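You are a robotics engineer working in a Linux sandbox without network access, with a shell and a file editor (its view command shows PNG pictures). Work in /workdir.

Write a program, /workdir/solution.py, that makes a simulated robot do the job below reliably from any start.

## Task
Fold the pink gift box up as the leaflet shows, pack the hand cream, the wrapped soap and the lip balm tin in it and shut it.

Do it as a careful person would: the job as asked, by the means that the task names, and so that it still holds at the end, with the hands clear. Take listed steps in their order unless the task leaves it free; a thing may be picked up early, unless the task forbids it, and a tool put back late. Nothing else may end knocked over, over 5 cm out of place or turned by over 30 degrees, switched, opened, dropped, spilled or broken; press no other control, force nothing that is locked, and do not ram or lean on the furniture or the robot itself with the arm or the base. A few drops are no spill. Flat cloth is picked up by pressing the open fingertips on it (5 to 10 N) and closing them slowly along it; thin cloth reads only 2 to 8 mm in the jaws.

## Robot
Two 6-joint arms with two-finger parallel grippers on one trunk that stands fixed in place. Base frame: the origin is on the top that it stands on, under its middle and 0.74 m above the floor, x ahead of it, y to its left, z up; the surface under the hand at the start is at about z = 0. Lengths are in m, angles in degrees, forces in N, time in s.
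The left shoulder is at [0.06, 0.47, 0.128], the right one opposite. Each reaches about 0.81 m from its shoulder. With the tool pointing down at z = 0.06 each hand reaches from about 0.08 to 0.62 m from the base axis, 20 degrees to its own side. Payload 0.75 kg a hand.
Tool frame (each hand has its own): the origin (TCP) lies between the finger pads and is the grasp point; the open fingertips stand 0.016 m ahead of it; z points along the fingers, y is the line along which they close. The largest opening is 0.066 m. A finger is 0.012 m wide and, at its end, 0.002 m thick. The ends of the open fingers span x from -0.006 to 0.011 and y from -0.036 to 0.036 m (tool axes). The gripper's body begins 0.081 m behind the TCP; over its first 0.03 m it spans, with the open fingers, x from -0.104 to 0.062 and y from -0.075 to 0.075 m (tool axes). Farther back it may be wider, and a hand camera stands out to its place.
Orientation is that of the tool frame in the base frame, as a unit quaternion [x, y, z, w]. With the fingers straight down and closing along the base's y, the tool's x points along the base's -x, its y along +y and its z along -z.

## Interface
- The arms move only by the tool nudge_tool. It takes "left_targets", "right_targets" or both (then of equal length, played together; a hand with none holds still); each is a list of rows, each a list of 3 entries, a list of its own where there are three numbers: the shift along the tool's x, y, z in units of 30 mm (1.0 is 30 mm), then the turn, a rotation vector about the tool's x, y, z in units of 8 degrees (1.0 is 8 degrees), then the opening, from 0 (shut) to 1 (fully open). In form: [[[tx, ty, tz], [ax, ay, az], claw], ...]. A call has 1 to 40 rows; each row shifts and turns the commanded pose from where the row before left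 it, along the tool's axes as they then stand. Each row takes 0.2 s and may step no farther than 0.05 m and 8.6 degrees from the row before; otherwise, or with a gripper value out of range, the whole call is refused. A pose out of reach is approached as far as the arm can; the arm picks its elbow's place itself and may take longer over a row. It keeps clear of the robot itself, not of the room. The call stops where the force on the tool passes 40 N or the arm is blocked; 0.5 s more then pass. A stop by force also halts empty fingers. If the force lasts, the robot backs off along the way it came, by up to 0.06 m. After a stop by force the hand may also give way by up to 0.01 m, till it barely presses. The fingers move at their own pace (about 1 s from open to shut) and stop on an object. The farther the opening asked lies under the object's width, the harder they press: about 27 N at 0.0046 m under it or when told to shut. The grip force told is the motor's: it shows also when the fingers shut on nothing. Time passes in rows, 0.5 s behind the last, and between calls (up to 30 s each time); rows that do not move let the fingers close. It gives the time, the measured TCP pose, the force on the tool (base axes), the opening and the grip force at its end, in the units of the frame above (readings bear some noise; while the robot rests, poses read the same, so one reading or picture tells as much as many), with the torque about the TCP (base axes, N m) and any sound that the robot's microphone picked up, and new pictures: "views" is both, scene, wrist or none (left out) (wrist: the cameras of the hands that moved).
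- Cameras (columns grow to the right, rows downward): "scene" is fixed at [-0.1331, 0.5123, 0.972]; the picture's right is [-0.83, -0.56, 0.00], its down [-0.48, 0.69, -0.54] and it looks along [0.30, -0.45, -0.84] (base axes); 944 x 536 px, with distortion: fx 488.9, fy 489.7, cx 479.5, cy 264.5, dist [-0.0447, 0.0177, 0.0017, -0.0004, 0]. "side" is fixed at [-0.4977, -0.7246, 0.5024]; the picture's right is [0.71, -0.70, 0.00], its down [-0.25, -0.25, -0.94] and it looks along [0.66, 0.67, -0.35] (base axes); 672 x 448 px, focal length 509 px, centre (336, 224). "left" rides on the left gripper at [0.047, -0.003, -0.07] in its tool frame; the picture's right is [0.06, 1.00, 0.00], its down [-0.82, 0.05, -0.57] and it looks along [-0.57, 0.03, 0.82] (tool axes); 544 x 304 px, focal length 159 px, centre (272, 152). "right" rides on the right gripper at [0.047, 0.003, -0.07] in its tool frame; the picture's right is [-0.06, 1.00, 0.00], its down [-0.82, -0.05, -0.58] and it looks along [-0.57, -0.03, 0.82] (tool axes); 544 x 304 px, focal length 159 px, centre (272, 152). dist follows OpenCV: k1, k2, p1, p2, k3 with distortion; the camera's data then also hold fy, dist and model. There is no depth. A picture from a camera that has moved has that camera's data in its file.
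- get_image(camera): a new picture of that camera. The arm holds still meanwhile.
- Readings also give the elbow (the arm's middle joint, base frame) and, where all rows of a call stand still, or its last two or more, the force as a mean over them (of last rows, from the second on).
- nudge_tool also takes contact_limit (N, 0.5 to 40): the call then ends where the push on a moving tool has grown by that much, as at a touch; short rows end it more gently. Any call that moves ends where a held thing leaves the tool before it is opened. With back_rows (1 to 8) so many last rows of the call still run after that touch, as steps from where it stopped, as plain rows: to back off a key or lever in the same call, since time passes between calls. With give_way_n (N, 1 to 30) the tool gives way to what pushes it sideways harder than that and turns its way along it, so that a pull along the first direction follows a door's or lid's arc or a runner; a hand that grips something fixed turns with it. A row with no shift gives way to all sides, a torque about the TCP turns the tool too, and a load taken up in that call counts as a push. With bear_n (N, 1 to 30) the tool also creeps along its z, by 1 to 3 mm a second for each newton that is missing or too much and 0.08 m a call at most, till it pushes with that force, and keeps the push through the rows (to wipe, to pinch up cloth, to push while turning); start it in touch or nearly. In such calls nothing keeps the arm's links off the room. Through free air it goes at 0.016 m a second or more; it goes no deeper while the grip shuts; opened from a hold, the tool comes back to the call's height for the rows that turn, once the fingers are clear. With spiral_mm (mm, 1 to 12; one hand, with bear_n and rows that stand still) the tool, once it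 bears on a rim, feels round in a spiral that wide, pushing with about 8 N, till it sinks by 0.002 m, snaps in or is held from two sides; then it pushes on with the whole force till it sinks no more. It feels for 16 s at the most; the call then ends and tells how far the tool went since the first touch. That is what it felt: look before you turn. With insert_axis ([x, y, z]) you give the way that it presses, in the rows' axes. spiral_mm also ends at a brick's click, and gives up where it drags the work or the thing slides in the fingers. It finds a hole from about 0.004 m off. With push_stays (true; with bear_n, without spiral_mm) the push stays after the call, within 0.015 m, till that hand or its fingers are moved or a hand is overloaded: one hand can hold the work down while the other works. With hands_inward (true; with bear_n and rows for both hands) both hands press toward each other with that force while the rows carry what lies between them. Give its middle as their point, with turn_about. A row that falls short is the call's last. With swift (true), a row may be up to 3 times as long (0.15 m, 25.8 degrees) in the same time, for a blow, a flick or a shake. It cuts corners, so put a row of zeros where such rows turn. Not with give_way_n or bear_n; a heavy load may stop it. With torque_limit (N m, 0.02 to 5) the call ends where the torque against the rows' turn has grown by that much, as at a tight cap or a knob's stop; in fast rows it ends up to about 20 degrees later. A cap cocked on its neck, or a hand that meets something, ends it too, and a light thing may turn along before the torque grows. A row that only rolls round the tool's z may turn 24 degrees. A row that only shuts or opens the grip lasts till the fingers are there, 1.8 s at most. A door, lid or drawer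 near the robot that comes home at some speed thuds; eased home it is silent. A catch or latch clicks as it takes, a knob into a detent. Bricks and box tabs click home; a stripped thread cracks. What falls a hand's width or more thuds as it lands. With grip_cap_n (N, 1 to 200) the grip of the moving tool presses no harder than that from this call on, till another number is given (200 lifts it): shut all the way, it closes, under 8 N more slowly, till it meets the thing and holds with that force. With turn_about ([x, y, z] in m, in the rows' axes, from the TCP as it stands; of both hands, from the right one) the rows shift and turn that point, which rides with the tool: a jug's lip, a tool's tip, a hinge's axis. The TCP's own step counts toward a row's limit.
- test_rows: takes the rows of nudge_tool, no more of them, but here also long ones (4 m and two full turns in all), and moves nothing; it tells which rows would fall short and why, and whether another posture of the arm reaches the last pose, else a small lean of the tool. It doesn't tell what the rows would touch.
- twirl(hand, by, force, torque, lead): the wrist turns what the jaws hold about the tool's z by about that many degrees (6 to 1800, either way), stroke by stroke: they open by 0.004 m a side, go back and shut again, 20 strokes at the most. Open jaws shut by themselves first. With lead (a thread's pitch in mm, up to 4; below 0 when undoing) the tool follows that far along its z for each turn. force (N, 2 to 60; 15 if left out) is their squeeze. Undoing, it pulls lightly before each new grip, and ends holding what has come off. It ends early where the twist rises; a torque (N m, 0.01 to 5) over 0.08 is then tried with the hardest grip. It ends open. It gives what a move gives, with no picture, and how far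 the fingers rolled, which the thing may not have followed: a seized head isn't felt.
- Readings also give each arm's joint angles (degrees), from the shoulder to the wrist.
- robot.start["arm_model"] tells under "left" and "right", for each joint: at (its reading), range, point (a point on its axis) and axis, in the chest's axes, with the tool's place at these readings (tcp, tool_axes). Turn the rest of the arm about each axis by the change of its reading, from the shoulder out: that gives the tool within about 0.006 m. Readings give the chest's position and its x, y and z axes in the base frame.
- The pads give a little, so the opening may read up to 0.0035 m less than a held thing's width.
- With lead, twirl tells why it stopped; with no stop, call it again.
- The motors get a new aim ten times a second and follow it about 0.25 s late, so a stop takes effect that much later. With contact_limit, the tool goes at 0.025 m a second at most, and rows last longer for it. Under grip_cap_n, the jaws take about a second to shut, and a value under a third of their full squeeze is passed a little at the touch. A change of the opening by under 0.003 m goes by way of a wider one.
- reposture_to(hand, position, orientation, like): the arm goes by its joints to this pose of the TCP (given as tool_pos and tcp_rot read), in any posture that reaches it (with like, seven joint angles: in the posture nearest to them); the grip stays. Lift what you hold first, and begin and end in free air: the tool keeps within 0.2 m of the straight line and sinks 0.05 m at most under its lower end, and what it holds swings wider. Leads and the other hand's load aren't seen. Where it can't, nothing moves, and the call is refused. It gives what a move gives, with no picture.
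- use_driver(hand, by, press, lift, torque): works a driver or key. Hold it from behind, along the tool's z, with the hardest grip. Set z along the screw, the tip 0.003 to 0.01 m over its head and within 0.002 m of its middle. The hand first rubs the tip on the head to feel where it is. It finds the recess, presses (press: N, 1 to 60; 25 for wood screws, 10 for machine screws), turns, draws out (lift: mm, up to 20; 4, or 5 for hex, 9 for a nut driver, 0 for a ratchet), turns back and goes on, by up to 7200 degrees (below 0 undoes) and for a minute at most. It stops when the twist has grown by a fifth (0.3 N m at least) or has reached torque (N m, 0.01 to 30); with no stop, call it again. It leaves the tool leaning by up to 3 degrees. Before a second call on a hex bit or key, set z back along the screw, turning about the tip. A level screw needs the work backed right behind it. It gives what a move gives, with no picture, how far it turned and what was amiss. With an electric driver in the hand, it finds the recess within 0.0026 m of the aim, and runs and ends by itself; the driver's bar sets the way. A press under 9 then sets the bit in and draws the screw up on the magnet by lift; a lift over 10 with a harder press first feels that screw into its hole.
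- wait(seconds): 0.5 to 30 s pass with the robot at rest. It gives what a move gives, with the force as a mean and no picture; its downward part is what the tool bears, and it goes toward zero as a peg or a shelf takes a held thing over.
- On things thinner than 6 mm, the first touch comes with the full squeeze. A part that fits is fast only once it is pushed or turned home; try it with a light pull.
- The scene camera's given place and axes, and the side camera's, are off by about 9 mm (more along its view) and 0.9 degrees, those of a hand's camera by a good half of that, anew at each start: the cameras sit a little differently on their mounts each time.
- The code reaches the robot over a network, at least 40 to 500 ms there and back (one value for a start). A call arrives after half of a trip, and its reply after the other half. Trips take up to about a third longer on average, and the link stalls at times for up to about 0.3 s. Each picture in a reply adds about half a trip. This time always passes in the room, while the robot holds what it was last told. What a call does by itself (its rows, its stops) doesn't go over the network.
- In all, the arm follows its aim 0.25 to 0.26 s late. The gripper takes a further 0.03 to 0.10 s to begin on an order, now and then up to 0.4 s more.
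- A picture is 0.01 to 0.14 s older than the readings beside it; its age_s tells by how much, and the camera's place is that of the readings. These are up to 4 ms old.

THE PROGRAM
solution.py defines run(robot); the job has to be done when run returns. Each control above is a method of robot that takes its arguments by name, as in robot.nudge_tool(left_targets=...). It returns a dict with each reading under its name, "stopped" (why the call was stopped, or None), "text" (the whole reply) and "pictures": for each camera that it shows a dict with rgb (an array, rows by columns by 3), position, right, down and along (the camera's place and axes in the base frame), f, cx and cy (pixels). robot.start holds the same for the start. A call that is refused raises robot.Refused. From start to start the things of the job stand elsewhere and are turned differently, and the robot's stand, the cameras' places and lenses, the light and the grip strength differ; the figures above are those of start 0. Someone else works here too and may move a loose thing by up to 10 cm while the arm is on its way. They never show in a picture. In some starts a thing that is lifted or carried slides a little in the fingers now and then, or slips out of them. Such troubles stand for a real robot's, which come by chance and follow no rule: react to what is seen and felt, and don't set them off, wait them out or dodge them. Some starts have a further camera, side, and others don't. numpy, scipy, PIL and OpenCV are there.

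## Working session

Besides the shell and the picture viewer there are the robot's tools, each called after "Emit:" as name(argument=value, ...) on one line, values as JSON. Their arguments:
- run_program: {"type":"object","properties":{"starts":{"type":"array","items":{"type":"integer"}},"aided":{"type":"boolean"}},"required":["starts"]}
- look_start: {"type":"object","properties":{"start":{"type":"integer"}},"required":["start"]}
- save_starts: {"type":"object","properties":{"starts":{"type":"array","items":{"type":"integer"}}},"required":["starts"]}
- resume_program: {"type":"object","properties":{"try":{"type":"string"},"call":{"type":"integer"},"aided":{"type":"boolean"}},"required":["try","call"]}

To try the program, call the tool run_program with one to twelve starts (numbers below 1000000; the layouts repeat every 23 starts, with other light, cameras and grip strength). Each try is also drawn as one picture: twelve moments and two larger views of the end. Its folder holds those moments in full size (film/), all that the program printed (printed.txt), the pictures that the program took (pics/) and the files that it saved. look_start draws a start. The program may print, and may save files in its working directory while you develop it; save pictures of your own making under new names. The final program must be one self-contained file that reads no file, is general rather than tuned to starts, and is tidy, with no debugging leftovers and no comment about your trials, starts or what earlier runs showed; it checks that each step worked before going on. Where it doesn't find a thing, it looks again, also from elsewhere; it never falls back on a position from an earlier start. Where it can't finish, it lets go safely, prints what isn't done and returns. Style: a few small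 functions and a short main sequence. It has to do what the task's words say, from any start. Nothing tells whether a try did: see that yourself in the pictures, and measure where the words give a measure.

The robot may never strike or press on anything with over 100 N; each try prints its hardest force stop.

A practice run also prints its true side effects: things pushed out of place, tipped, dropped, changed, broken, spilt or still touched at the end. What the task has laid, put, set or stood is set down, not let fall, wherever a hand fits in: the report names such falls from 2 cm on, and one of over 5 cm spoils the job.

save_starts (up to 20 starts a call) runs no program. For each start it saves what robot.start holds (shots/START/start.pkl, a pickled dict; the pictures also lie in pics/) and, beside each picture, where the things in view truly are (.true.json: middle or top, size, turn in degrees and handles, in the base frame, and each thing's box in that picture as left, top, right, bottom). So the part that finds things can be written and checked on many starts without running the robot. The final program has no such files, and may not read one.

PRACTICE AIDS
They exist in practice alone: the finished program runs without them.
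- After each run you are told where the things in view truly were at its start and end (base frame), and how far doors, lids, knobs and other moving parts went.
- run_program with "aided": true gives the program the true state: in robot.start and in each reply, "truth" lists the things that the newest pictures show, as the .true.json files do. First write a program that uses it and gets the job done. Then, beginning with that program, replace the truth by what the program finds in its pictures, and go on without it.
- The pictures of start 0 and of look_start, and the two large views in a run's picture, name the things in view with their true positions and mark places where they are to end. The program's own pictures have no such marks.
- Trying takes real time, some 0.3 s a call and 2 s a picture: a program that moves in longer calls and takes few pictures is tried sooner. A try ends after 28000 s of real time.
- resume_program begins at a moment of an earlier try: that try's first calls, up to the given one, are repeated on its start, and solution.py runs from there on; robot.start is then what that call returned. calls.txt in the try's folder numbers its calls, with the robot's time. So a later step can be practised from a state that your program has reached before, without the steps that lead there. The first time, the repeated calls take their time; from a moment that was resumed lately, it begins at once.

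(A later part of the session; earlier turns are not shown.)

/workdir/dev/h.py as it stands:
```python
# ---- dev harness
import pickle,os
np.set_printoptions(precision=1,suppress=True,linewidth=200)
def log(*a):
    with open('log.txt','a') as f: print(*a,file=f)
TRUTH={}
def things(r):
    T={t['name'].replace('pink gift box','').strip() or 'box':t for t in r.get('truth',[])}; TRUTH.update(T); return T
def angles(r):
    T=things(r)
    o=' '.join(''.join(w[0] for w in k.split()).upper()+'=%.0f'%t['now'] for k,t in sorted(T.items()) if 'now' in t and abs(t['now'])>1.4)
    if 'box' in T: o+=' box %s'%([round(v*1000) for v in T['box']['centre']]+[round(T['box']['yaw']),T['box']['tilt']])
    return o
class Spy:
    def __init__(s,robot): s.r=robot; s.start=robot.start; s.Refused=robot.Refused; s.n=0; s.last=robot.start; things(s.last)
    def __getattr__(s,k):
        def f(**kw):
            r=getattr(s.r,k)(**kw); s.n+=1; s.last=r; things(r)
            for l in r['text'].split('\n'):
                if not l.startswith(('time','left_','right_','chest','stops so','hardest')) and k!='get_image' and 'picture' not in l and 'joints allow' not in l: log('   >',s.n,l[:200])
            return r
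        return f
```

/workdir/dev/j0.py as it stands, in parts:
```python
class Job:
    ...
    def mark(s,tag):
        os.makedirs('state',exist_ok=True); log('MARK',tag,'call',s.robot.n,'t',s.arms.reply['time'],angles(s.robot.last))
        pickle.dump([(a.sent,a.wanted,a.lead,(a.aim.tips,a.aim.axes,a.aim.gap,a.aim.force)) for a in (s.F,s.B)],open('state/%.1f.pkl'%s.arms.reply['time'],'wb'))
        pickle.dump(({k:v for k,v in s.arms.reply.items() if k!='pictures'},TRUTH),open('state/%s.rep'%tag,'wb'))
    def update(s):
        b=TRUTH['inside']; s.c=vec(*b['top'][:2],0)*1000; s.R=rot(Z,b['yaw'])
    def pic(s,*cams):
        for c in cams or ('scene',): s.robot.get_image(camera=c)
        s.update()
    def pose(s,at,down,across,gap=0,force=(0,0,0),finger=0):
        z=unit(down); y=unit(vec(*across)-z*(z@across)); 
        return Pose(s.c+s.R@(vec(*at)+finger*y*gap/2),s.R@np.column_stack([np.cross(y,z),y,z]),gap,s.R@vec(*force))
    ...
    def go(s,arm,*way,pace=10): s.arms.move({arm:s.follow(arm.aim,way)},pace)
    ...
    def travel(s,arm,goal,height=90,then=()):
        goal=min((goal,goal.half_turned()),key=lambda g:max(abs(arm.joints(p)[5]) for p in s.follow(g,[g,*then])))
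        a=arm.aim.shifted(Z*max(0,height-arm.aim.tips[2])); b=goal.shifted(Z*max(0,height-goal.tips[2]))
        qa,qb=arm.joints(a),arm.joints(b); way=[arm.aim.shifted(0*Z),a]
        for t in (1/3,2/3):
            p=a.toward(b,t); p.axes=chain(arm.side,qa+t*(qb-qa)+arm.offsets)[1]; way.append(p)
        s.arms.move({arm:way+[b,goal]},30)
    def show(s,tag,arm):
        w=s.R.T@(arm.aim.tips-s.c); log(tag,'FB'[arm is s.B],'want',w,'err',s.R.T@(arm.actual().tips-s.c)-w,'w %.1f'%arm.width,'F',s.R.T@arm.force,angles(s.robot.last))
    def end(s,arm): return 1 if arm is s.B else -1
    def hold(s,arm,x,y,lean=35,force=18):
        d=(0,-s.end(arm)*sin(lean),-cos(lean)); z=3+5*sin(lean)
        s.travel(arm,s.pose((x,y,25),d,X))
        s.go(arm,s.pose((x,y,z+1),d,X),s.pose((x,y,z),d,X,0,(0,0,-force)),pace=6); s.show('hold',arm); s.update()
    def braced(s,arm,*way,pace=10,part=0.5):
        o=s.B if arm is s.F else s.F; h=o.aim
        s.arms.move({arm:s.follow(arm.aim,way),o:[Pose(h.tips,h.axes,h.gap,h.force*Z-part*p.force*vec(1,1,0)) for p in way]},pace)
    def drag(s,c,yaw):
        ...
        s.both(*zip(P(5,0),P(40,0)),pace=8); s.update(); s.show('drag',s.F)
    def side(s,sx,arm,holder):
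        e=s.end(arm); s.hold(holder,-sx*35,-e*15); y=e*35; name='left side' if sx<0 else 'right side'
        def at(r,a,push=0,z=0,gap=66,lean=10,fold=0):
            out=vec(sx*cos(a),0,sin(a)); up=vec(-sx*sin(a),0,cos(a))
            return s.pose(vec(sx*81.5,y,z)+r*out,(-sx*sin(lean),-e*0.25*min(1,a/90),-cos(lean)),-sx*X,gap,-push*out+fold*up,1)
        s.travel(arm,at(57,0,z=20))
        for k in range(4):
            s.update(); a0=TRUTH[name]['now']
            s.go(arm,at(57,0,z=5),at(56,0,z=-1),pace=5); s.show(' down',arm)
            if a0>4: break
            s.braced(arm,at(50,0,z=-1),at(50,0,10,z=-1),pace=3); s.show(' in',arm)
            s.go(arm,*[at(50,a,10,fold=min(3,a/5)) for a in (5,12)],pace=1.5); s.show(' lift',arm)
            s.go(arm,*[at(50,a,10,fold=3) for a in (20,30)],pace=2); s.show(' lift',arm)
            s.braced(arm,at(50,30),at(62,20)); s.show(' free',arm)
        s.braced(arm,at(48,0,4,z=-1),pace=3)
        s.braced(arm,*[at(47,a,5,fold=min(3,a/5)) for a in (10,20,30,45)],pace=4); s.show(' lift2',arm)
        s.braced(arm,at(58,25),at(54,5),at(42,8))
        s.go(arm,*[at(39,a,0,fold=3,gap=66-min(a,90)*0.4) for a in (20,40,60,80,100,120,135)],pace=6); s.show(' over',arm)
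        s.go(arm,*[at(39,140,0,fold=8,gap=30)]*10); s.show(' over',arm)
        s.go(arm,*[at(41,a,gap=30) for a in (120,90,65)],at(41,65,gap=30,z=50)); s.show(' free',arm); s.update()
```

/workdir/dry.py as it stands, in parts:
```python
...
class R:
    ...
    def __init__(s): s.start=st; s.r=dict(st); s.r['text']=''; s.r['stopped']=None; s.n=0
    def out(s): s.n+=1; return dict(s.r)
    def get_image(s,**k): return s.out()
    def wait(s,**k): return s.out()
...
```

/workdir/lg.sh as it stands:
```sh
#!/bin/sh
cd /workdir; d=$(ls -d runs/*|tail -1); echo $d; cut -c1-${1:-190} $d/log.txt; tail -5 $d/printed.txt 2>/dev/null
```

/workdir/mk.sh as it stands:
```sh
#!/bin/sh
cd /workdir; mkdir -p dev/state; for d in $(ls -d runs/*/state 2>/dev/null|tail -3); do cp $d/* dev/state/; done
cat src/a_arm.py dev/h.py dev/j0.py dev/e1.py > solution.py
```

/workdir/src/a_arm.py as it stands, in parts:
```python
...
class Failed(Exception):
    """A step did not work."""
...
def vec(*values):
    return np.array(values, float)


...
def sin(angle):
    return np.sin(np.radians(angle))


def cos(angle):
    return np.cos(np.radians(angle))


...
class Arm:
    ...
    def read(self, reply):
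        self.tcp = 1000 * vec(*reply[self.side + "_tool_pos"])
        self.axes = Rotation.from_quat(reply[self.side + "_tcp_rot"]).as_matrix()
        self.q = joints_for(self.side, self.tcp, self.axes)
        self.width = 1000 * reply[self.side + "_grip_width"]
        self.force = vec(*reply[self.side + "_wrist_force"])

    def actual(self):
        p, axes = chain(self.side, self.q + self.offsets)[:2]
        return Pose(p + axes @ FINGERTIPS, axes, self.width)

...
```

View /workdir/t.png

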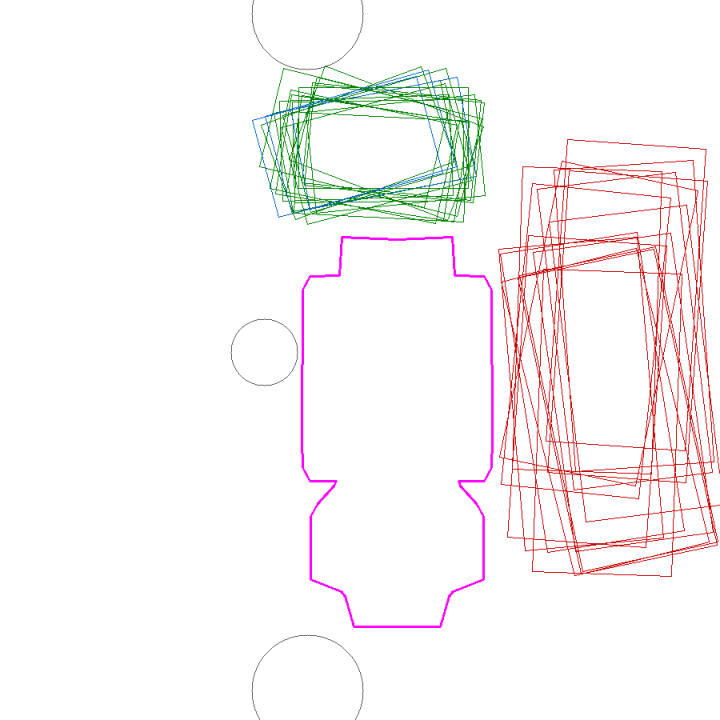

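```bash
cd /workdir && python - <<'E'
s=open('dev/j0.py').read()
s=s[:s.index("    def side(")]+'''    def lift_lid(s,push=8):
        F,B=s.F,s.B; s.hold(F,0,110,force=14); x=-30*s.pole
        def at(r,a,push=0,z=0):
            out=vec(0,cos(a),sin(a)); lean=5
            return s.pose(vec(x,135.9,z)+r*out,(0,-sin(lean),-cos(lean)),Y,66,-push*out,1)
        for k in range(3):
            s.travel(B,at(213,0,z=20),40)
            s.go(B,at(213,0,z=5),at(212,0,z=-1),pace=5); s.show(' down',B)
            s.go(B,at(205,0,z=-1),at(205,0,push,z=-1),pace=3); s.show(' in',B)
            for aa in ((3,6),(10,14),(18,22),(26,30),(35,40),(45,50,55)):
                s.go(B,*[at(205-a/20,a,push) for a in aa],pace=4); s.show(' lift',B)
                if TRUTH['lid']['now']<aa[-1]-10: break
            s.go(B,at(205,aa[-1]),at(225,aa[-1]-3)); s.show(' free',B); s.update()
            if TRUTH['lid']['now']>3: break
'''
open('dev/j0.py','w').write(s)
E
cat > dev/e1.py <<'E'
def run(robot):
    j=Job(robot)
    j.travel(j.B,j.pose((-30,290,160),-Z,Y,66)); j.pic('right')
    j.lift_lid(); j.mark('lid')
    j.pic('right','scene')
E
./mk.sh; python dry.py dragged
```

```text
dry ok 24 calls 64 s
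```

Emit:
resume_program(try="027_start5", call=10, aided=true)

```text
start 5: the program ran to its end; ended at 69 s after 24 calls; force stops 0; side effects: gift back is still touched; picture: runs/028_start5/film.png
truly, at the start (base frame, m): pink gift box middle [0.166, -0.078, 0.002], turned -175.0 degrees; hand cream middle [0.233, 0.257, 0.019], turned -99.0 degrees; pink gift box inside top [0.166, -0.079, 0.003], turned -175.0 degrees; wrapped soap middle [0.16, 0.268, 0.019], turned -99.0 degrees; lip balm tin middle [0.085, 0.28, 0.019], turned -99.0 degrees; pink gift box left front ear middle [0.264, 0.043, 0.002], turned to -0.0 degrees (shut 90.0, open 0.0); pink gift box left side middle [0.273, -0.069, 0.002], turned to -0.0 degrees (shut 90.0, open 0.0); gift box leaflet middle [0.501, 0.029, 0.133], turned -83.0 degrees; pink gift box front wall middle [0.157, 0.034, 0.002], turned to -0.0 degrees (shut 90.0, open 0.0); pink gift box wall top middle [0.155, 0.063, 0.002], turned to -0.0 degrees (shut 90.0, open 0.0); pink gift box inner wall middle [0.153, 0.091, 0.002], turned to -0.0 degrees (shut 90.0, open 0.0); pink gift box left back ear middle [0.282, -0.181, 0.002], turned to 0.0 degrees (shut 90.0, open 0.0); pink gift box back wall middle [0.175, -0.19, 0.002], turned to -0.0 degrees (shut 90.0, open 0.0); pink gift box right front ear middle [0.05, 0.026, 0.002], turned to -0.0 degrees (shut 90.0, open 0.0); pink gift box right side middle [0.059, -0.086, 0.002], turned to -0.0 degrees (shut 90.0, open 0.0); gift goods board middle [0.158, 0.268, 0.005], turned -99.0 degrees
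truly, at the end (base frame, m): pink gift box middle [0.181, -0.047, 0.002], turned -179.0 degrees; hand cream middle [0.233, 0.257, 0.019], turned -99.0 degrees; pink gift box inside top [0.181, -0.048, 0.003], turned -179.0 degrees; wrapped soap middle [0.16, 0.268, 0.019], turned -99.0 degrees; lip balm tin middle [0.085, 0.28, 0.019], turned -99.0 degrees; pink gift box back wall middle [0.184, -0.159, 0.002], turned to 0.0 degrees (shut 90.0, open 0.0); pink gift box lid flap middle [0.189, -0.368, 0.002], turned to 0.0 degrees (shut 90.0, open 0.0); pink gift box left back ear middle [0.291, -0.156, 0.002], turned to 0.1 degrees (shut 90.0, open 0.0); pink gift box right back ear middle [0.077, -0.161, 0.002], turned to 0.1 degrees (shut 90.0, open 0.0); pink gift box lid middle [0.186, -0.266, 0.002], turned to -0.0 degrees (shut 90.0, open 0.0); pink gift box left side middle [0.288, -0.044, 0.002], turned to 0.0 degrees (shut 90.0, open 0.0); pink gift box right side middle [0.074, -0.049, 0.002], turned to 0.0 degrees (shut 90.0, open 0.0); pink gift box left lid wing middle [0.283, -0.267, 0.002], turned to 0.1 degrees (shut 90.0, open 0.0); pink gift box right lid wing middle [0.089, -0.271, 0.002], turned to 0.1 degrees (shut 90.0, open 0.0); pink gift box front wall middle [0.178, 0.066, 0.002], turned to -0.0 degrees (shut 90.0, open 0.0); pink gift box left front ear middle [0.285, 0.068, 0.002], turned to 0.0 degrees (shut 90.0, open 0.0)
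truly, parts that move: pink gift box left front ear turns from 90 (shut) to 0 (open) degrees: -0 at the start, -0 to -0 on the way, 0 at the end; pink gift box left side turns from 90 (shut) to 0 (open) degrees: -0 at the start, -0 to -0 on the way, 0 at the end; pink gift box front wall turns from 90 (shut) to 0 (open) degrees: -0 at the start, -0.1 to -0 on the way, -0 at the end; pink gift box wall top turns from 90 (shut) to 0 (open) degrees: -0 at the start, -0 to 0.4 on the way, 0.4 at the end; pink gift box inner wall turns from 90 (shut) to 0 (open) degrees: -0 at the start, -0 to -0 on the way, -0 at the end; pink gift box left back ear turns from 90 (shut) to 0 (open) degrees: 0 at the start, 0 to 0.1 on the way, 0.1 at the end; pink gift box back wall turns from 90 (shut) to 0 (open) degrees: -0 at the start, -0 to -0 on the way, 0 at the end; pink gift box right front ear turns from 90 (shut) to 0 (open) degrees: -0 at the start, -0 to -0 on the way, 0 at the end
```

```bash
cd /workdir && ./lg.sh
```

```text
runs/028_start5
hold F want [ -0.  110.    5.9] err [3.7 0.6 4.8] w 0.1 F [-1.1  8.2 15.8]  box [181, -48, 2, -179, 0]
 down B want [-30.  380.8  -3.9] err [-0.8  1.3  6.4] w 66.2 F [ 8.5  4.2 31.6]  box [181, -47, 2, -179, 0]
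 in B want [-30.  373.8  -3.9] err [-1.9  5.1  6.2] w 66.3 F [ 9.2 17.4 24.8]  box [181, -47, 2, -179, 0]
 lift B want [-30.  372.4  18.5] err [-1.  -3.6  3.2] w 66.2 F [-0.8 -0.1 -2.9]  box [181, -47, 2, -179, 0]
 lift B want [-30.  367.   46.5] err [-0.4 -3.   3.6] w 66.2 F [-0.9 -0.2 -2.9]  box [181, -47, 2, -179, 0]
 free B want [-30.  389.6  40.1] err [1.  0.2 3.7] w 66.2 F [ 0.4 -0.1  1.9]  box [181, -47, 2, -179, 0]
 down B want [-30.  380.8  -3.9] err [-0.8  0.6  6.7] w 65.7 F [ 8.3  2.4 28.2]  box [181, -47, 2, -179, 0]
 in B want [-30.  373.8  -3.9] err [-2.1  5.1  6.3] w 66.2 F [ 8.1 14.4 23.5]  box [181, -47, 2, -179, 0]
 lift B want [-30.  372.4  18.5] err [-0.1 -2.8  3.4] w 66.2 F [-1.  -0.1 -2.3]  box [181, -47, 2, -179, 0]
 lift B want [-30.  367.   46.5] err [ 0.4 -3.1  3.4] w 66.2 F [-0.4 -0.3 -2.5]  box [181, -47, 2, -179, 0]
 free B want [-30.  389.6  40.1] err [0.5 0.5 2.6] w 66.2 F [ 0.1 -0.2  1.2]  box [181, -47, 2, -179, 0]
 down B want [-30.  380.8  -3.9] err [-0.2  1.7  6.6] w 65.7 F [ 8.4  1.6 27.7]  box [181, -47, 2, -179, 0]
 in B want [-30.  373.8  -3.9] err [-1.8  4.4  6.4] w 66.2 F [ 9.5 15.5 23.4]  box [181, -47, 2, -179, 0]
 lift B want [-30.  372.4  18.5] err [ 0.5 -2.7  3.4] w 66.2 F [-0.7 -0.3 -2.3]  box [181, -47, 2, -179, 0]
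 lift B want [-30.  367.   46.5] err [ 0.8 -2.6  3.7] w 66.2 F [-0.7  0.  -2.1]  box [181, -47, 2, -179, 0]
 free B want [-30.  389.6  40.1] err [ 0.6 -0.1  3.1] w 66.2 F [ 0.2 -0.2  1.5]  box [181, -47, 2, -179, 0]
MARK lid call 22 t 68.3  box [181, -47, 2, -179, 0]
```

```bash
cd /workdir && sed -i 's/(0,-sin(lean),-cos(lean)),Y,66,-push\*out,1)/(0,-sin(lean),-cos(lean)),-Y,66,-push*out,1)/' dev/j0.py && ./mk.sh && python dry.py dragged
```

```text
dry ok 24 calls 64 s
```

Emit:
resume_program(try="027_start5", call=10, aided=true)

```text
start 5: the program ran to its end; ended at 69 s after 24 calls; force stops 0; side effects: gift back is still touched; picture: runs/029_start5/film.png
truly, at the start (base frame, m): pink gift box middle [0.166, -0.078, 0.002], turned -175.0 degrees; hand cream middle [0.233, 0.257, 0.019], turned -99.0 degrees; pink gift box inside top [0.166, -0.079, 0.003], turned -175.0 degrees; wrapped soap middle [0.16, 0.268, 0.019], turned -99.0 degrees; lip balm tin middle [0.085, 0.28, 0.019], turned -99.0 degrees; pink gift box left front ear middle [0.264, 0.043, 0.002], turned to -0.0 degrees (shut 90.0, open 0.0); pink gift box left side middle [0.273, -0.069, 0.002], turned to -0.0 degrees (shut 90.0, open 0.0); gift box leaflet middle [0.501, 0.029, 0.133], turned -83.0 degrees; pink gift box front wall middle [0.157, 0.034, 0.002], turned to -0.0 degrees (shut 90.0, open 0.0); pink gift box wall top middle [0.155, 0.063, 0.002], turned to -0.0 degrees (shut 90.0, open 0.0); pink gift box inner wall middle [0.153, 0.091, 0.002], turned to -0.0 degrees (shut 90.0, open 0.0); pink gift box left back ear middle [0.282, -0.181, 0.002], turned to 0.0 degrees (shut 90.0, open 0.0); pink gift box back wall middle [0.175, -0.19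, 0.002], turned to -0.0 degrees (shut 90.0, open 0.0); pink gift box right front ear middle [0.05, 0.026, 0.002], turned to -0.0 degrees (shut 90.0, open 0.0); pink gift box right side middle [0.059, -0.086, 0.002], turned to -0.0 degrees (shut 90.0, open 0.0); gift goods board middle [0.158, 0.268, 0.005], turned -99.0 degrees
truly, at the end (base frame, m): pink gift box middle [0.18, -0.045, 0.002], turned -178.0 degrees; hand cream middle [0.233, 0.257, 0.019], turned -99.0 degrees; pink gift box inside top [0.18, -0.047, 0.003], turned -178.0 degrees; wrapped soap middle [0.16, 0.268, 0.019], turned -99.0 degrees; lip balm tin middle [0.085, 0.28, 0.019], turned -99.0 degrees; pink gift box back wall middle [0.184, -0.158, 0.002], turned to 0.0 degrees (shut 90.0, open 0.0); pink gift box lid flap middle [0.192, -0.367, 0.002], turned to 1.1 degrees (shut 90.0, open 0.0); pink gift box left back ear middle [0.291, -0.153, 0.002], turned to 0.1 degrees (shut 90.0, open 0.0); pink gift box right back ear middle [0.077, -0.161, 0.002], turned to 0.1 degrees (shut 90.0, open 0.0); pink gift box lid middle [0.188, -0.265, 0.002], turned to 0.1 degrees (shut 90.0, open 0.0); pink gift box left lid wing middle [0.285, -0.264, 0.002], turned to 0.2 degrees (shut 90.0, open 0.0); pink gift box left side middle [0.287, -0.041, 0.002], turned to 0.1 degrees (shut 90.0, open 0.0); pink gift box right side middle [0.073, -0.05, 0.002], turned to 0.1 degrees (shut 90.0, open 0.0); pink gift box right lid wing middle [0.092, -0.272, 0.002], turned to 0.2 degrees (shut 90.0, open 0.0); pink gift box front wall middle [0.175, 0.067, 0.002], turned to -0.0 degrees (shut 90.0, open 0.0); pink gift box left front ear middle [0.282, 0.071, 0.002], turned to 0.0 degrees (shut 90.0, open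 0.0)
truly, parts that move: pink gift box left front ear turns from 90 (shut) to 0 (open) degrees: -0 at the start, -0 to -0 on the way, 0 at the end; pink gift box left side turns from 90 (shut) to 0 (open) degrees: -0 at the start, -0 to 0.1 on the way, 0.1 at the end; pink gift box front wall turns from 90 (shut) to 0 (open) degrees: -0 at the start, -0 to -0 on the way, -0 at the end; pink gift box wall top turns from 90 (shut) to 0 (open) degrees: -0 at the start, -0 to 0.4 on the way, 0.4 at the end; pink gift box inner wall turns from 90 (shut) to 0 (open) degrees: -0 at the start, -0 to -0 on the way, -0 at the end; pink gift box left back ear turns from 90 (shut) to 0 (open) degrees: 0 at the start, 0 to 0.1 on the way, 0.1 at the end; pink gift box back wall turns from 90 (shut) to 0 (open) degrees: -0 at the start, -0 to -0 on the way, 0 at the end; pink gift box right front ear turns from 90 (shut) to 0 (open) degrees: -0 at the start, -0 to -0 on the way, 0 at the end
```

```bash
cd /workdir && ./lg.sh
```

```text
runs/029_start5
hold F want [ -0.  110.    5.9] err [4.  0.6 4.7] w 0.1 F [-1.6  7.1 14.8]  box [181, -48, 2, -179, 0]
 down B want [-30.  315.    1.9] err [-0.6 -0.2  0.9] w 66.2 F [-0.5  0.7  8.5]  box [181, -48, 2, -179, 0]
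 in B want [-30.  308.    1.9] err [-2.1  0.1  1.2] w 66.2 F [1.5 9.1 0.7]  box [181, -47, 2, -178, 0]
 lift B want [-30.  306.6  24.3] err [-2.7  0.4  0.7] w 66.2 F [-1.   8.  -2.1] L=6 box [181, -47, 2, -178, 0]
 lift B want [-30.  301.3  52.3] err [-1.7 -4.6  2.1] w 66.2 F [-0.2  0.2 -3.5]  box [181, -47, 2, -178, 0]
 free B want [-30.  323.9  45.8] err [-0.2 -0.7  1.3] w 66.2 F [-2.7 -1.3 -0.1]  box [181, -47, 2, -178, 0]
 down B want [-30.  315.    1.9] err [-0.8  0.7  1.2] w 66.2 F [1.6 1.3 9. ]  box [181, -47, 2, -178, 0]
 in B want [-30.  308.    1.9] err [-2.1  1.2  1.1] w 66.2 F [ 1.4 12.6  0. ]  box [180, -46, 2, -178, 0]
 lift B want [-30.  306.6  24.3] err [-2.8  1.5  1.2] w 66.2 F [-3.8 11.6 -1.9] L=6 box [180, -46, 2, -178, 0]
 lift B want [-30.  301.3  52.3] err [-1.7 -4.8  1.6] w 66.2 F [-1.5 -0.2 -2.1]  box [180, -46, 2, -178, 0]
 free B want [-30.  323.9  45.8] err [-0.3 -0.4  0.4] w 66.2 F [-2.9 -1.6 -0.2]  box [180, -46, 2, -178, 0]
 down B want [-30.  315.    1.9] err [-0.2  0.7  0.9] w 66.2 F [0.8 0.6 6.1]  box [180, -46, 2, -178, 0]
 in B want [-30.  308.    1.9] err [-1.6  0.6  1.2] w 66.2 F [ 3.3 13.   1. ]  box [180, -46, 2, -178, 0]
 lift B want [-30.  306.6  24.3] err [-2.1  1.1  0.2] w 66.2 F [-0.3  9.8 -2.4] L=6 box [180, -46, 2, -178, 0]
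 lift B want [-30.  301.3  52.3] err [-1.3 -5.2  1.6] w 66.2 F [-0.  -0.4 -2.4]  box [180, -45, 2, -178, 0]
 free B want [-30.  323.9  45.8] err [-0.2 -1.5  1. ] w 66.2 F [-2.4 -0.6  0.1]  box [180, -45, 2, -178, 0]
MARK lid call 22 t 68.7  box [180, -45, 2, -178, 0]
```

```bash
cd /workdir && cat > dev/e1.py <<'E'
def run(robot):
    s=j=Job(robot); arm=s.B; sx=-1; y=10; s.hold(s.F,20,-10,force=22)
    def at(r,a,push=0,z=0,fold=0):
        out=vec(sx*cos(a),0,sin(a)); up=vec(-sx*sin(a),0,cos(a))
        return s.pose(vec(sx*81.5,y,z)+r*out,(-sx*sin(lean),0,-cos(lean)),-sx*X,66,-push*out+fold*up,1)
    lean=0; s.travel(arm,at(57,0,z=40)); s.pic('right')
    for lean,push,press in ((-4,11,0),(3,11,0),(10,11,0),(17,11,0),(24,11,0),(10,7,0),(10,16,0),(3,11,15),(10,11,15),(17,11,15),(24,11,15)):
        s.update(); s.go(arm,at(57,0,z=20),at(57,0,z=5),at(55,0,z=-1,fold=-press),pace=5); z0=arm.actual().tips[2]-33*sin(lean)
        s.braced(arm,at(50,0,z=-1,fold=-press),at(50,0,push,z=-1,fold=-press),pace=3); z1=arm.actual().tips[2]-33*sin(lean); f=s.R.T@arm.force
        s.go(arm,at(50,0,push),at(50,9,push,fold=2),pace=5); o=[]
        for k in range(8):
            a=TRUTH['left side']['now']; o.append('%.1f'%a)
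            if k==0: o.append('(z %.1f)'%(arm.actual().tips[2]-33*sin(lean)))
            if a<2: break
            s.robot.wait(seconds=0.5 if k<3 else 1.5)
        s.braced(arm,at(50,9),at(58,9)); log(lean,push,press,'z %.1f %.1f'%(z0,z1),f,*o,'rest',TRUTH['left side']['now'])
E
./mk.sh && python dry.py dragged
```

```text
dry ok 48 calls 103 s
```

Emit:
resume_program(try="027_start5", call=10, aided=true)

```text
start 5: the program ran to its end; ended at 199 s after 95 calls; force stops 0; side effects: gift is still touched; picture: runs/030_start5/film.png
truly, at the start (base frame, m): pink gift box middle [0.166, -0.078, 0.002], turned -175.0 degrees; hand cream middle [0.233, 0.257, 0.019], turned -99.0 degrees; pink gift box inside top [0.166, -0.079, 0.003], turned -175.0 degrees; wrapped soap middle [0.16, 0.268, 0.019], turned -99.0 degrees; lip balm tin middle [0.085, 0.28, 0.019], turned -99.0 degrees; pink gift box left front ear middle [0.264, 0.043, 0.002], turned to -0.0 degrees (shut 90.0, open 0.0); pink gift box left side middle [0.273, -0.069, 0.002], turned to -0.0 degrees (shut 90.0, open 0.0); gift box leaflet middle [0.501, 0.029, 0.133], turned -83.0 degrees; pink gift box front wall middle [0.157, 0.034, 0.002], turned to -0.0 degrees (shut 90.0, open 0.0); pink gift box wall top middle [0.155, 0.063, 0.002], turned to -0.0 degrees (shut 90.0, open 0.0); pink gift box inner wall middle [0.153, 0.091, 0.002], turned to -0.0 degrees (shut 90.0, open 0.0); pink gift box left back ear middle [0.282, -0.181, 0.002], turned to 0.0 degrees (shut 90.0, open 0.0); pink gift box back wall middle [0.175, -0.19, 0.002], turned to -0.0 degrees (shut 90.0, open 0.0); pink gift box right front ear middle [0.05, 0.026, 0.002], turned to -0.0 degrees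 (shut 90.0, open 0.0); pink gift box right side middle [0.059, -0.086, 0.002], turned to -0.0 degrees (shut 90.0, open 0.0); gift goods board middle [0.158, 0.268, 0.005], turned -99.0 degrees
truly, at the end (base frame, m): pink gift box middle [0.176, -0.046, 0.002], turned 179.0 degrees; hand cream middle [0.233, 0.257, 0.019], turned -99.0 degrees; pink gift box inside top [0.176, -0.048, 0.003], turned 179.0 degrees; wrapped soap middle [0.16, 0.268, 0.019], turned -99.0 degrees; lip balm tin middle [0.085, 0.28, 0.019], turned -99.0 degrees; pink gift box left side middle [0.284, -0.048, 0.002], turned to 0.0 degrees (shut 90.0, open 0.0); pink gift box front wall middle [0.178, 0.066, 0.002], turned to 0.0 degrees (shut 90.0, open 0.0); pink gift box right side middle [0.069, -0.044, 0.002], turned to 0.1 degrees (shut 90.0, open 0.0); pink gift box left back ear middle [0.282, -0.159, 0.002], turned to 0.1 degrees (shut 90.0, open 0.0); pink gift box wall top middle [0.179, 0.095, 0.002], turned to 0.3 degrees (shut 90.0, open 0.0); pink gift box left front ear middle [0.285, 0.065, 0.002], turned to 0.0 degrees (shut 90.0, open 0.0); pink gift box right front ear middle [0.071, 0.068, 0.002], turned to 0.0 degrees (shut 90.0, open 0.0); pink gift box back wall middle [0.175, -0.158, 0.002], turned to 0.0 degrees (shut 90.0, open 0.0); pink gift box inner wall middle [0.179, 0.124, 0.002], turned to -0.0 degrees (shut 90.0, open 0.0); pink gift box right back ear middle [0.068, -0.156, 0.002], turned to 0.1 degrees (shut 90.0, open 0.0); pink gift box left lid wing middle [0.27, -0.27, 0.002], turned to 0.1 degrees (shut 90.0, open 0.0)
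truly, parts that move: pink gift box left front ear turns from 90 (shut) to 0 (open) degrees: -0 at the start, -0 to -0 on the way, 0 at the end; pink gift box left side turns from 90 (shut) to 0 (open) degrees: -0 at the start, -0 to 14.5 on the way, 0 at the end; pink gift box front wall turns from 90 (shut) to 0 (open) degrees: -0 at the start, -0 to -0 on the way, 0 at the end; pink gift box wall top turns from 90 (shut) to 0 (open) degrees: -0 at the start, -0 to 0.4 on the way, 0.3 at the end; pink gift box inner wall turns from 90 (shut) to 0 (open) degrees: -0 at the start, -0 to -0 on the way, -0 at the end; pink gift box left back ear turns from 90 (shut) to 0 (open) degrees: 0 at the start, 0 to 0.1 on the way, 0.1 at the end; pink gift box back wall turns from 90 (shut) to 0 (open) degrees: -0 at the start, -0 to 0.1 on the way, 0 at the end; pink gift box right front ear turns from 90 (shut) to 0 (open) degrees: -0 at the start, -0 to -0 on the way, 0 at the end
```

```bash
cd /workdir && ./lg.sh
```

```text
runs/030_start5
hold F want [ 20.  -10.    5.9] err [1.  0.  3.8] w 0.1 F [-2.6 10.1 23.4]  box [181, -48, 2, -179, 0]
-4 11 0 z 5.9 6.3 [-6.  -1.7  7.1] 0.1 (z 9.8) rest 0.1
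3 11 0 z 0.4 0.4 [-14.3  -3.4   0.7] 9.5 (z 8.7) 9.7 10.0 10.3 10.7 11.2 11.6 12.0 rest 0.0
10 11 0 z -0.4 -0.2 [-13.8  -2.8  -1.5] 9.0 (z 7.7) 0.0 rest 0.0
17 11 0 z -0.8 -1.4 [-15.8  -3.7   1.3] 0.4 (z 7.9) rest 0.4
24 11 0 z -0.1 -1.7 [-16.8  -2.6   0.5] 9.5 (z 8.2) 11.0 11.6 12.1 12.8 13.4 14.0 14.5 rest 0.0
10 7 0 z -0.5 -0.1 [-10.1  -3.8  -1.9] 0.4 (z 10.1) rest 0.4
10 16 0 z -0.6 -0.5 [-18.5  -0.9  -1.2] 8.8 (z 7.1) 9.5 9.9 10.2 10.8 11.4 12.0 12.5 rest 0.0
3 11 15 z 0.3 0.4 [-13.7  -3.1   6.7] 7.0 (z 6.5) 8.0 8.6 9.1 9.8 10.1 0.0 rest 0.0
10 11 15 z -0.7 -0.4 [-16.9  -4.9   9.5] 6.3 (z 7.3) 7.1 7.7 8.2 9.0 9.6 10.1 10.7 rest 0.0
17 11 15 z -1.5 -1.7 [-17.5  -6.1   7.7] 0.5 (z 8.1) rest 0.5
24 11 15 z -2.8 -2.1 [-13.1  -1.7  -0.6] 7.9 (z 6.8) 8.6 9.2 9.6 10.3 11.0 11.6 12.2 rest 0.0
```

```bash
cd /workdir && cat > dev/e1.py <<'E'
def run(robot):
    s=j=Job(robot)
    def at(r,a,push=0,z=0,fold=0):
        out=vec(sx*cos(a),0,sin(a)); up=vec(-sx*sin(a),0,cos(a))
        return s.pose(vec(sx*81.5,y,z)+r*out,(-sx*sin(lean),0,-cos(lean)),-sx*X,66,-push*out+fold*up,1)
    def tip():
        p=s.R.T@(arm.actual().tips-s.c); return '(%.1f %.1f %.1f)'%(abs(p[0])+33*cos(lean)-81.5,p[1]-y,p[2]-33*sin(lean))
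    for arm,holder,y in ((s.B,s.F,10),(s.F,s.B,-10)):
        sx=-1; s.hold(holder,20,-y,force=24)
        lean=0; s.travel(arm,at(57,0,z=40)); s.pic(arm.side)
        for lean in (3,10,17,24,30,36):
          for push in (8,12,16):
            s.update(); s.go(arm,at(57,0,z=15),at(57,0,z=5),at(55,0,z=-2,fold=-6),pace=5)
            s.braced(arm,at(50,0,z=-2,fold=-6),at(50,0,push,z=-2,fold=-6),pace=3); t1=tip(); f=s.R.T@arm.force; a0=TRUTH['left side']['now']
            s.go(arm,at(50,0,push),at(50,12,push,fold=2.5),pace=5); a=TRUTH['left side']['now']; t2=tip()
            s.braced(arm,at(50,12),at(58,12)); log(arm.side[0],lean,push,t1,f,a0,'->',a,t2 if a>2 else '',TRUTH['left side']['now'])
        s.travel(arm,s.pose((0,y*20,100),-Z,X)); s.travel(holder,s.pose((0,-y*20,100),-Z,X))
E
./mk.sh && python dry.py dragged
```

```text
Traceback (most recent call last):
  File "/workdir/dry.py", line 25, in <module>
    try: runpy.run_path('/workdir/solution.py')['run'](r); print('dry ok',r.n,'calls',round(r.r['time']),'s')
         
  File "/workdir/solution.py", line 314, in run
    s.update(); s.go(arm,at(57,0,z=15),at(57,0,z=5),at(55,0,z=-2,fold=-6),pace=5)
                
  File "/workdir/solution.py", line 260, in go
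    def go(s,arm,*way,pace=10): s.arms.move({arm:s.follow(arm.aim,way)},pace)
                                
  File "/workdir/solution.py", line 186, in move
    raise Failed(f"the {arm.side} hand can't reach {pose.tips.round()} with joints {arm.joints(pose).round()}")
<run_path>.Failed: the left hand can't reach [289. -37.  28.] with joints [-58.  70. -79. -22. 111.  25.]
```

Emit:
resume_program(try="027_start5", call=10, aided=true)

```text
start 5: the program crashed; ended at 264 s after 130 calls; force stops 0; side effects: gift is still touched; picture: runs/031_start5/film.png
truly, at the start (base frame, m): pink gift box middle [0.166, -0.078, 0.002], turned -175.0 degrees; hand cream middle [0.233, 0.257, 0.019], turned -99.0 degrees; pink gift box inside top [0.166, -0.079, 0.003], turned -175.0 degrees; wrapped soap middle [0.16, 0.268, 0.019], turned -99.0 degrees; lip balm tin middle [0.085, 0.28, 0.019], turned -99.0 degrees; pink gift box left front ear middle [0.264, 0.043, 0.002], turned to -0.0 degrees (shut 90.0, open 0.0); pink gift box left side middle [0.273, -0.069, 0.002], turned to -0.0 degrees (shut 90.0, open 0.0); gift box leaflet middle [0.501, 0.029, 0.133], turned -83.0 degrees; pink gift box front wall middle [0.157, 0.034, 0.002], turned to -0.0 degrees (shut 90.0, open 0.0); pink gift box wall top middle [0.155, 0.063, 0.002], turned to -0.0 degrees (shut 90.0, open 0.0); pink gift box inner wall middle [0.153, 0.091, 0.002], turned to -0.0 degrees (shut 90.0, open 0.0); pink gift box left back ear middle [0.282, -0.181, 0.002], turned to 0.0 degrees (shut 90.0, open 0.0); pink gift box back wall middle [0.175, -0.19, 0.002], turned to -0.0 degrees (shut 90.0, open 0.0); pink gift box right front ear middle [0.05, 0.026, 0.002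], turned to -0.0 degrees (shut 90.0, open 0.0); pink gift box right side middle [0.059, -0.086, 0.002], turned to -0.0 degrees (shut 90.0, open 0.0); gift goods board middle [0.158, 0.268, 0.005], turned -99.0 degrees
truly, at the end (base frame, m): pink gift box middle [0.173, -0.046, 0.002], turned -179.0 degrees; hand cream middle [0.233, 0.257, 0.019], turned -99.0 degrees; pink gift box inside top [0.173, -0.048, 0.003], turned -179.0 degrees; wrapped soap middle [0.16, 0.268, 0.019], turned -99.0 degrees; lip balm tin middle [0.085, 0.28, 0.019], turned -99.0 degrees; pink gift box left side middle [0.28, -0.044, 0.002], turned to 0.8 degrees (shut 90.0, open 0.0); pink gift box back wall middle [0.175, -0.159, 0.002], turned to 0.1 degrees (shut 90.0, open 0.0); pink gift box right side middle [0.066, -0.049, 0.002], turned to 0.1 degrees (shut 90.0, open 0.0); pink gift box left front ear middle [0.278, 0.068, 0.002], turned to -0.0 degrees (shut 90.0, open 0.0); pink gift box left back ear middle [0.282, -0.156, 0.002], turned to 0.1 degrees (shut 90.0, open 0.0); pink gift box right back ear middle [0.068, -0.16, 0.002], turned to 0.1 degrees (shut 90.0, open 0.0); pink gift box front wall middle [0.171, 0.066, 0.002], turned to 0.2 degrees (shut 90.0, open 0.0); pink gift box wall top middle [0.17, 0.095, 0.002], turned to 0.3 degrees (shut 90.0, open 0.0); pink gift box right front ear middle [0.064, 0.064, 0.002], turned to 0.0 degrees (shut 90.0, open 0.0); pink gift box inner wall middle [0.17, 0.123, 0.002], turned to -0.0 degrees (shut 90.0, open 0.0); pink gift box lid middle [0.178, -0.266, 0.002], turned to -0.1 degrees (shut 90.0, open 0.0)
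truly, parts that move: pink gift box left front ear turns from 90 (shut) to 0 (open) degrees: -0 at the start, -0 to -0 on the way, -0 at the end; pink gift box left side turns from 90 (shut) to 0 (open) degrees: -0 at the start, -0 to 13.8 on the way, 0.8 at the end; pink gift box front wall turns from 90 (shut) to 0 (open) degrees: -0 at the start, -0 to 0.4 on the way, 0.2 at the end; pink gift box wall top turns from 90 (shut) to 0 (open) degrees: -0 at the start, -0 to 0.4 on the way, 0.3 at the end; pink gift box inner wall turns from 90 (shut) to 0 (open) degrees: -0 at the start, -0 to -0 on the way, -0 at the end; pink gift box left back ear turns from 90 (shut) to 0 (open) degrees: 0 at the start, 0 to 0.1 on the way, 0.1 at the end; pink gift box back wall turns from 90 (shut) to 0 (open) degrees: -0 at the start, -0 to 0.2 on the way, 0.1 at the end; pink gift box right front ear turns from 90 (shut) to 0 (open) degrees: -0 at the start, -0 to -0 on the way, 0 at the end
Traceback (most recent call last):
  File "solution.py", line 314, in run
    s.update(); s.go(arm,at(57,0,z=15),at(57,0,z=5),at(55,0,z=-2,fold=-6),pace=5)
                ~~~~^^^^^^^^^^^^^^^^^^^^^^^^^^^^^^^^^^^^^^^^^^^^^^^^^^^^^^^^^^^^^
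  File "solution.py", line 260, in go
    def go(s,arm,*way,pace=10): s.arms.move({arm:s.follow(arm.aim,way)},pace)
                                ~~~~~~~~~~~^^^^^^^^^^^^^^^^^^^^^^^^^^^^^^^^^^
  File "solution.py", line 186, in move
    raise Failed(f"the {arm.side} hand can't reach {pose.tips.round()} with joints {arm.joints(pose).round()}")
<run_path>.Failed: the left hand can't reach [283. -36.  32.] with joints [-57.  70. -79. -27. 113.  24.]
```

```bash
cd /workdir && ./lg.sh
```

```text
runs/031_start5
hold F want [ 20.  -10.    5.9] err [1.  0.  3.8] w 0.1 F [-3.6 11.2 23.9]  box [181, -48, 2, -179, 0]
r 3 8 (50.8 1.5 0.4) [-12.4  -4.2   3.1] 0.0 -> 10.3 (50.0 1.5 9.5) 0.0
r 3 12 (50.4 2.1 0.3) [-17.2  -5.5   4.9] -0.0 -> 11.0 (49.5 2.6 10.0) 0.0
r 3 16 (49.8 2.0 0.4) [-18.   -0.6   5. ] -0.0 -> 12.3 (48.7 2.1 11.1) 0.0
r 10 8 (50.6 1.6 -0.3) [-12.4  -6.3   3.7] 0.0 -> 0.3  0.3
r 10 12 (49.9 3.2 -0.4) [-15.7  -1.7   0. ] 0.2 -> 0.0  0.0
r 10 16 (50.9 2.6 -0.5) [-18.2  -2.4   4.5] -0.0 -> 13.3 (49.6 2.8 11.0) 0.0
r 17 8 (50.8 2.3 -1.4) [-12.4  -4.7   4.3] 0.0 -> 11.2 (49.2 1.5 10.8) 0.0
r 17 12 (50.8 2.1 -1.3) [-16.6  -4.2   3.7] -0.0 -> 0.7  0.7
r 17 16 (51.0 2.6 -1.4) [-19.3  -4.    7.3] 0.7 -> 13.2 (49.6 2.9 9.5) 0.0
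r 24 8 (50.5 1.9 -2.2) [-12.2  -4.4   3.5] 0.0 -> 11.6 (48.8 1.3 9.7) 0.0
r 24 12 (50.2 2.9 -2.6) [-17.3  -5.1   6.5] 0.0 -> 11.5 (49.0 1.9 9.8) 0.0
r 24 16 (50.1 2.1 -2.3) [-20.3  -1.4   1. ] 0.0 -> 12.5 (48.0 1.7 10.1) 0.0
r 30 8 (50.4 3.7 -3.1) [-13.3  -4.    4.1] 0.0 -> 11.1 (48.9 2.8 8.5) 0.0
r 30 12 (50.7 2.8 -3.2) [-16.6  -3.4   5. ] 0.0 -> 13.8 (48.5 2.0 10.5) 0.0
r 30 16 (49.7 3.0 -3.2) [-18.9  -3.2   8. ] 0.0 -> 13.2 (47.6 2.7 10.1) 0.0
r 36 8 (50.0 2.1 -3.8) [-13.6  -4.2   2.9] 0.0 -> 10.6 (48.8 1.4 7.0) 0.0
r 36 12 (50.0 2.1 -3.6) [-17.4  -2.4   4.1] 0.0 -> 13.4 (47.9 1.7 9.1) 0.0
r 36 16 (49.0 3.3 -3.5) [-17.5  -0.5   3.3] 0.1 -> 13.0 (47.2 2.5 9.0) 0.0
hold B want [20.  10.   5.9] err [ 1.7  3.8 -0.5] w 0.0 F [-3.2 -5.3 22.1]  box [175, -48, 2, 179, 0]
l 3 8 (48.3 1.6 1.9) [-10.4   3.5   0. ] 0.0 -> 8.1 (47.9 1.2 9.3) 0.5
l 3 12 (47.8 0.6 2.1) [-10.6  -1.5  -1.4] 0.5 -> 7.8 (47.3 0.7 8.7) 0.1
l 3 16 (47.2 0.9 1.8) [-17.3   2.1   4.6] 0.1 -> 7.6 (46.3 0.3 8.6) 0.0
l 10 8 (48.5 2.4 1.6) [-11.9   6.5   5.3] 0.0 -> 9.0 (48.2 2.1 9.5) 0.0
l 10 12 (47.6 0.1 3.2) [-10.   -5.1  -0.9] 1.7 -> 0.8  0.8
l 10 16 (48.0 1.1 1.5) [-18.3   3.5   5.4] 0.7 -> 9.6 (47.1 0.5 9.3) 0.0
l 17 8 (48.6 0.7 1.2) [-13.3   9.1   5.4] 0.0 -> 0.5  0.5
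l 17 12 (47.7 1.0 1.6) [-9.7 -3.3 -0.8] 0.5 -> 8.7 (47.2 1.2 8.9) 0.1
l 17 16 (46.8 -0.7 1.2) [-13.2  -2.8   0.1] 0.1 -> 0.7  0.7
l 24 8 (47.8 -1.1 1.7) [-6.  -4.5 -0.4] 0.3 -> 0.2  0.2
l 24 12 (47.5 1.9 0.9) [-14.9   6.1   4.6] 0.1 -> 1.0  1.0
l 24 16 (46.2 0.7 2.9) [-13.7  -4.    1.2] 2.5 -> 0.8  0.8
    def go(s,arm,*way,pace=10): s.arms.move({arm:s.follow(arm.aim,way)},pace)
                                ~~~~~~~~~~~^^^^^^^^^^^^^^^^^^^^^^^^^^^^^^^^^^
  File "solution.py", line 186, in move
    raise Failed(f"the {arm.side} hand can't reach {pose.tips.round()} with joints {arm.joints(pose).round()}")
<run_path>.Failed: the left hand can't reach [283. -36.  32.] with joints [-57.  70. -79. -27. 113.  24.]
```

```bash
cd /workdir && python - <<'E'
s=open('dev/j0.py').read()
s=s[:s.index("    def lift_lid(")]+'''    def edge(s,o,out):
        def at(r,a,push=0,z=0,fold=0,gap=66,lean=30,finger=1):
            d=out*cos(a)+Z*sin(a); up=Z*cos(a)-out*sin(a)
            return s.pose(vec(*o,z)+r*d,-out*sin(lean)-Z*cos(lean),-out,gap,fold*up-push*d,finger)
        return at
    def wedge(s,arm,name,o,out,w,to=45):
        at=s.edge(o,out); s.travel(arm,at(w+6,0,z=20),80); f=140/w
        for k in range(5):
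            s.update()
            if TRUTH[name]['now']>5: return
            s.go(arm,at(w+6,0,z=5),at(w+4,0,z=-2,fold=-6),pace=5)
            s.braced(arm,at(w-1,0,z=-2,fold=-6),at(w-1,0,11,z=-2,fold=-6),pace=3); s.show(' in',arm)
            s.braced(arm,at(w-1,0,11),*[at(w-1,a,11-a/12,fold=f) for a in np.linspace(0,to,5)[1:]],pace=5); s.show(' lift',arm)
            s.braced(arm,at(w-1,to),at(w+10,to-10),at(w+8,10)); s.show(' free',arm)
        raise Failed('no lift')
    def overfold(s,arm,o,out,r,to):
        at=s.edge(o,out); s.update()
        s.go(arm,at(r+20,0,z=5),at(r+10,0,z=2),*[at(r,a,fold=3,gap=np.interp(a,(90,120),(66,0))) for a in (10,25,45,65,90,110,to-15)],pace=6); s.show(' over',arm)
        s.go(arm,*[at(r,to-5,fold=8,gap=0)]*10); s.show(' over',arm)
        s.go(arm,*[at(r+2,a,gap=0) for a in (120,90,65)],at(r+2,65,gap=0,z=50)); s.show(' free',arm); s.update()
    def side(s,sx):
        s.hold(s.F,-sx*25,35,force=20); o=(sx*81.5,45)
        s.wedge(s.B,'left side' if sx<0 else 'right side',o,sx*X,51); s.overfold(s.B,o,sx*X,39,145)
    def ear(s,arm,sx):
        e=s.end(arm); s.update()
        at=lambda a,z=22,r=40:s.pose((sx*(87-r*sin(a)),e*(83+r*cos(a)),z),(0,-e*0.2,-1),X)
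        s.travel(arm,at(-42),70)
        s.go(arm,*[at(a) for a in range(-20,141,20)],*[at(140)]*5); s.show(' ear',arm)
        s.go(arm,*[at(a) for a in (110,80,50)],at(50,70)); s.show(' free',arm)
    def front(s):
        F=s.F; o=(0,-88.2); s.wedge(F,'front wall',o,-Y,108,40); at=s.edge(o,-Y); s.update()
        s.go(F,at(114,0,z=5),at(100,0,z=2),*[at(90,a,fold=1.5) for a in (10,25,45,65,80,95)],pace=8); s.show(' up',F)
        s.go(F,*[at(90,a) for a in (70,40)],at(125,35)); s.show(' free',F); s.mark('frontup')
    def roll(s):
        F=s.F; s.update(); at=s.edge((0,-88.2),-Y); top=s.edge((0,-83),-Y)
        s.go(F,at(125,35,gap=30,finger=-1),*[at(92,a,fold=1.5,gap=30,finger=-1) for a in (35,55,75,88)],pace=8); s.show(' up',F)
        for p in (20,45,70,90,110,130,150,165):
            lean=np.interp(p,(90,160),(30,0)); gap=min(66,(40*sin(p)+10)/cos(lean)) if p>=90 else 60
            s.go(F,top(40,90+p,z=52,fold=3,gap=gap,lean=lean,finger=-1),pace=5); s.show(' roll%d'%p,F)
            if p in(90,150): s.pic('scene',F.side)
        s.go(F,*[s.pose((0,-84.8,13),-Z,Y,0)]*6); s.show(' pinch',F)
        s.go(F,s.pose((0,-84.8,13),-Z,Y,30),s.pose((0,-84.8,90),-Z,Y,30)); s.show(' free',F)
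'''
open('dev/j0.py','w').write(s)
E
cat > dev/e1.py <<'E'
def run(robot):
    j=Job(robot)
    j.travel(j.B,j.pose((0,200,200),-Z,X),200); j.travel(j.F,j.pose((0,-150,200),-Z,X),200); j.pic('left')
    j.drag(vec(165,-45*j.pole,0),90+90*j.pole); j.mark('dragged')
    j.side(-j.pole); j.mark('side1')
    j.side(j.pole); j.mark('side2')
    for sx in (j.pole,-j.pole): j.ear(j.B,sx)
    j.travel(j.F,j.pose((0,-130,90),-Z,X)); j.hold(j.B,0,20)
    for sx in (j.pole,-j.pole): j.ear(j.F,sx)
    j.mark('ears'); j.front(); j.roll(); j.mark('rolled')
    j.pic()
E
./mk.sh && sed -i "s/^    def out(s): s.n+=1; return dict(s.r)/    def out(s):\n        s.n+=1\n        for t in s.r['truth']:\n            if 'now' in t: t['now']=20*(s.n%7>4)\n        return dict(s.r)/" dry.py && python dry.py 5
```

```text
dry ok 72 calls 181 s
```

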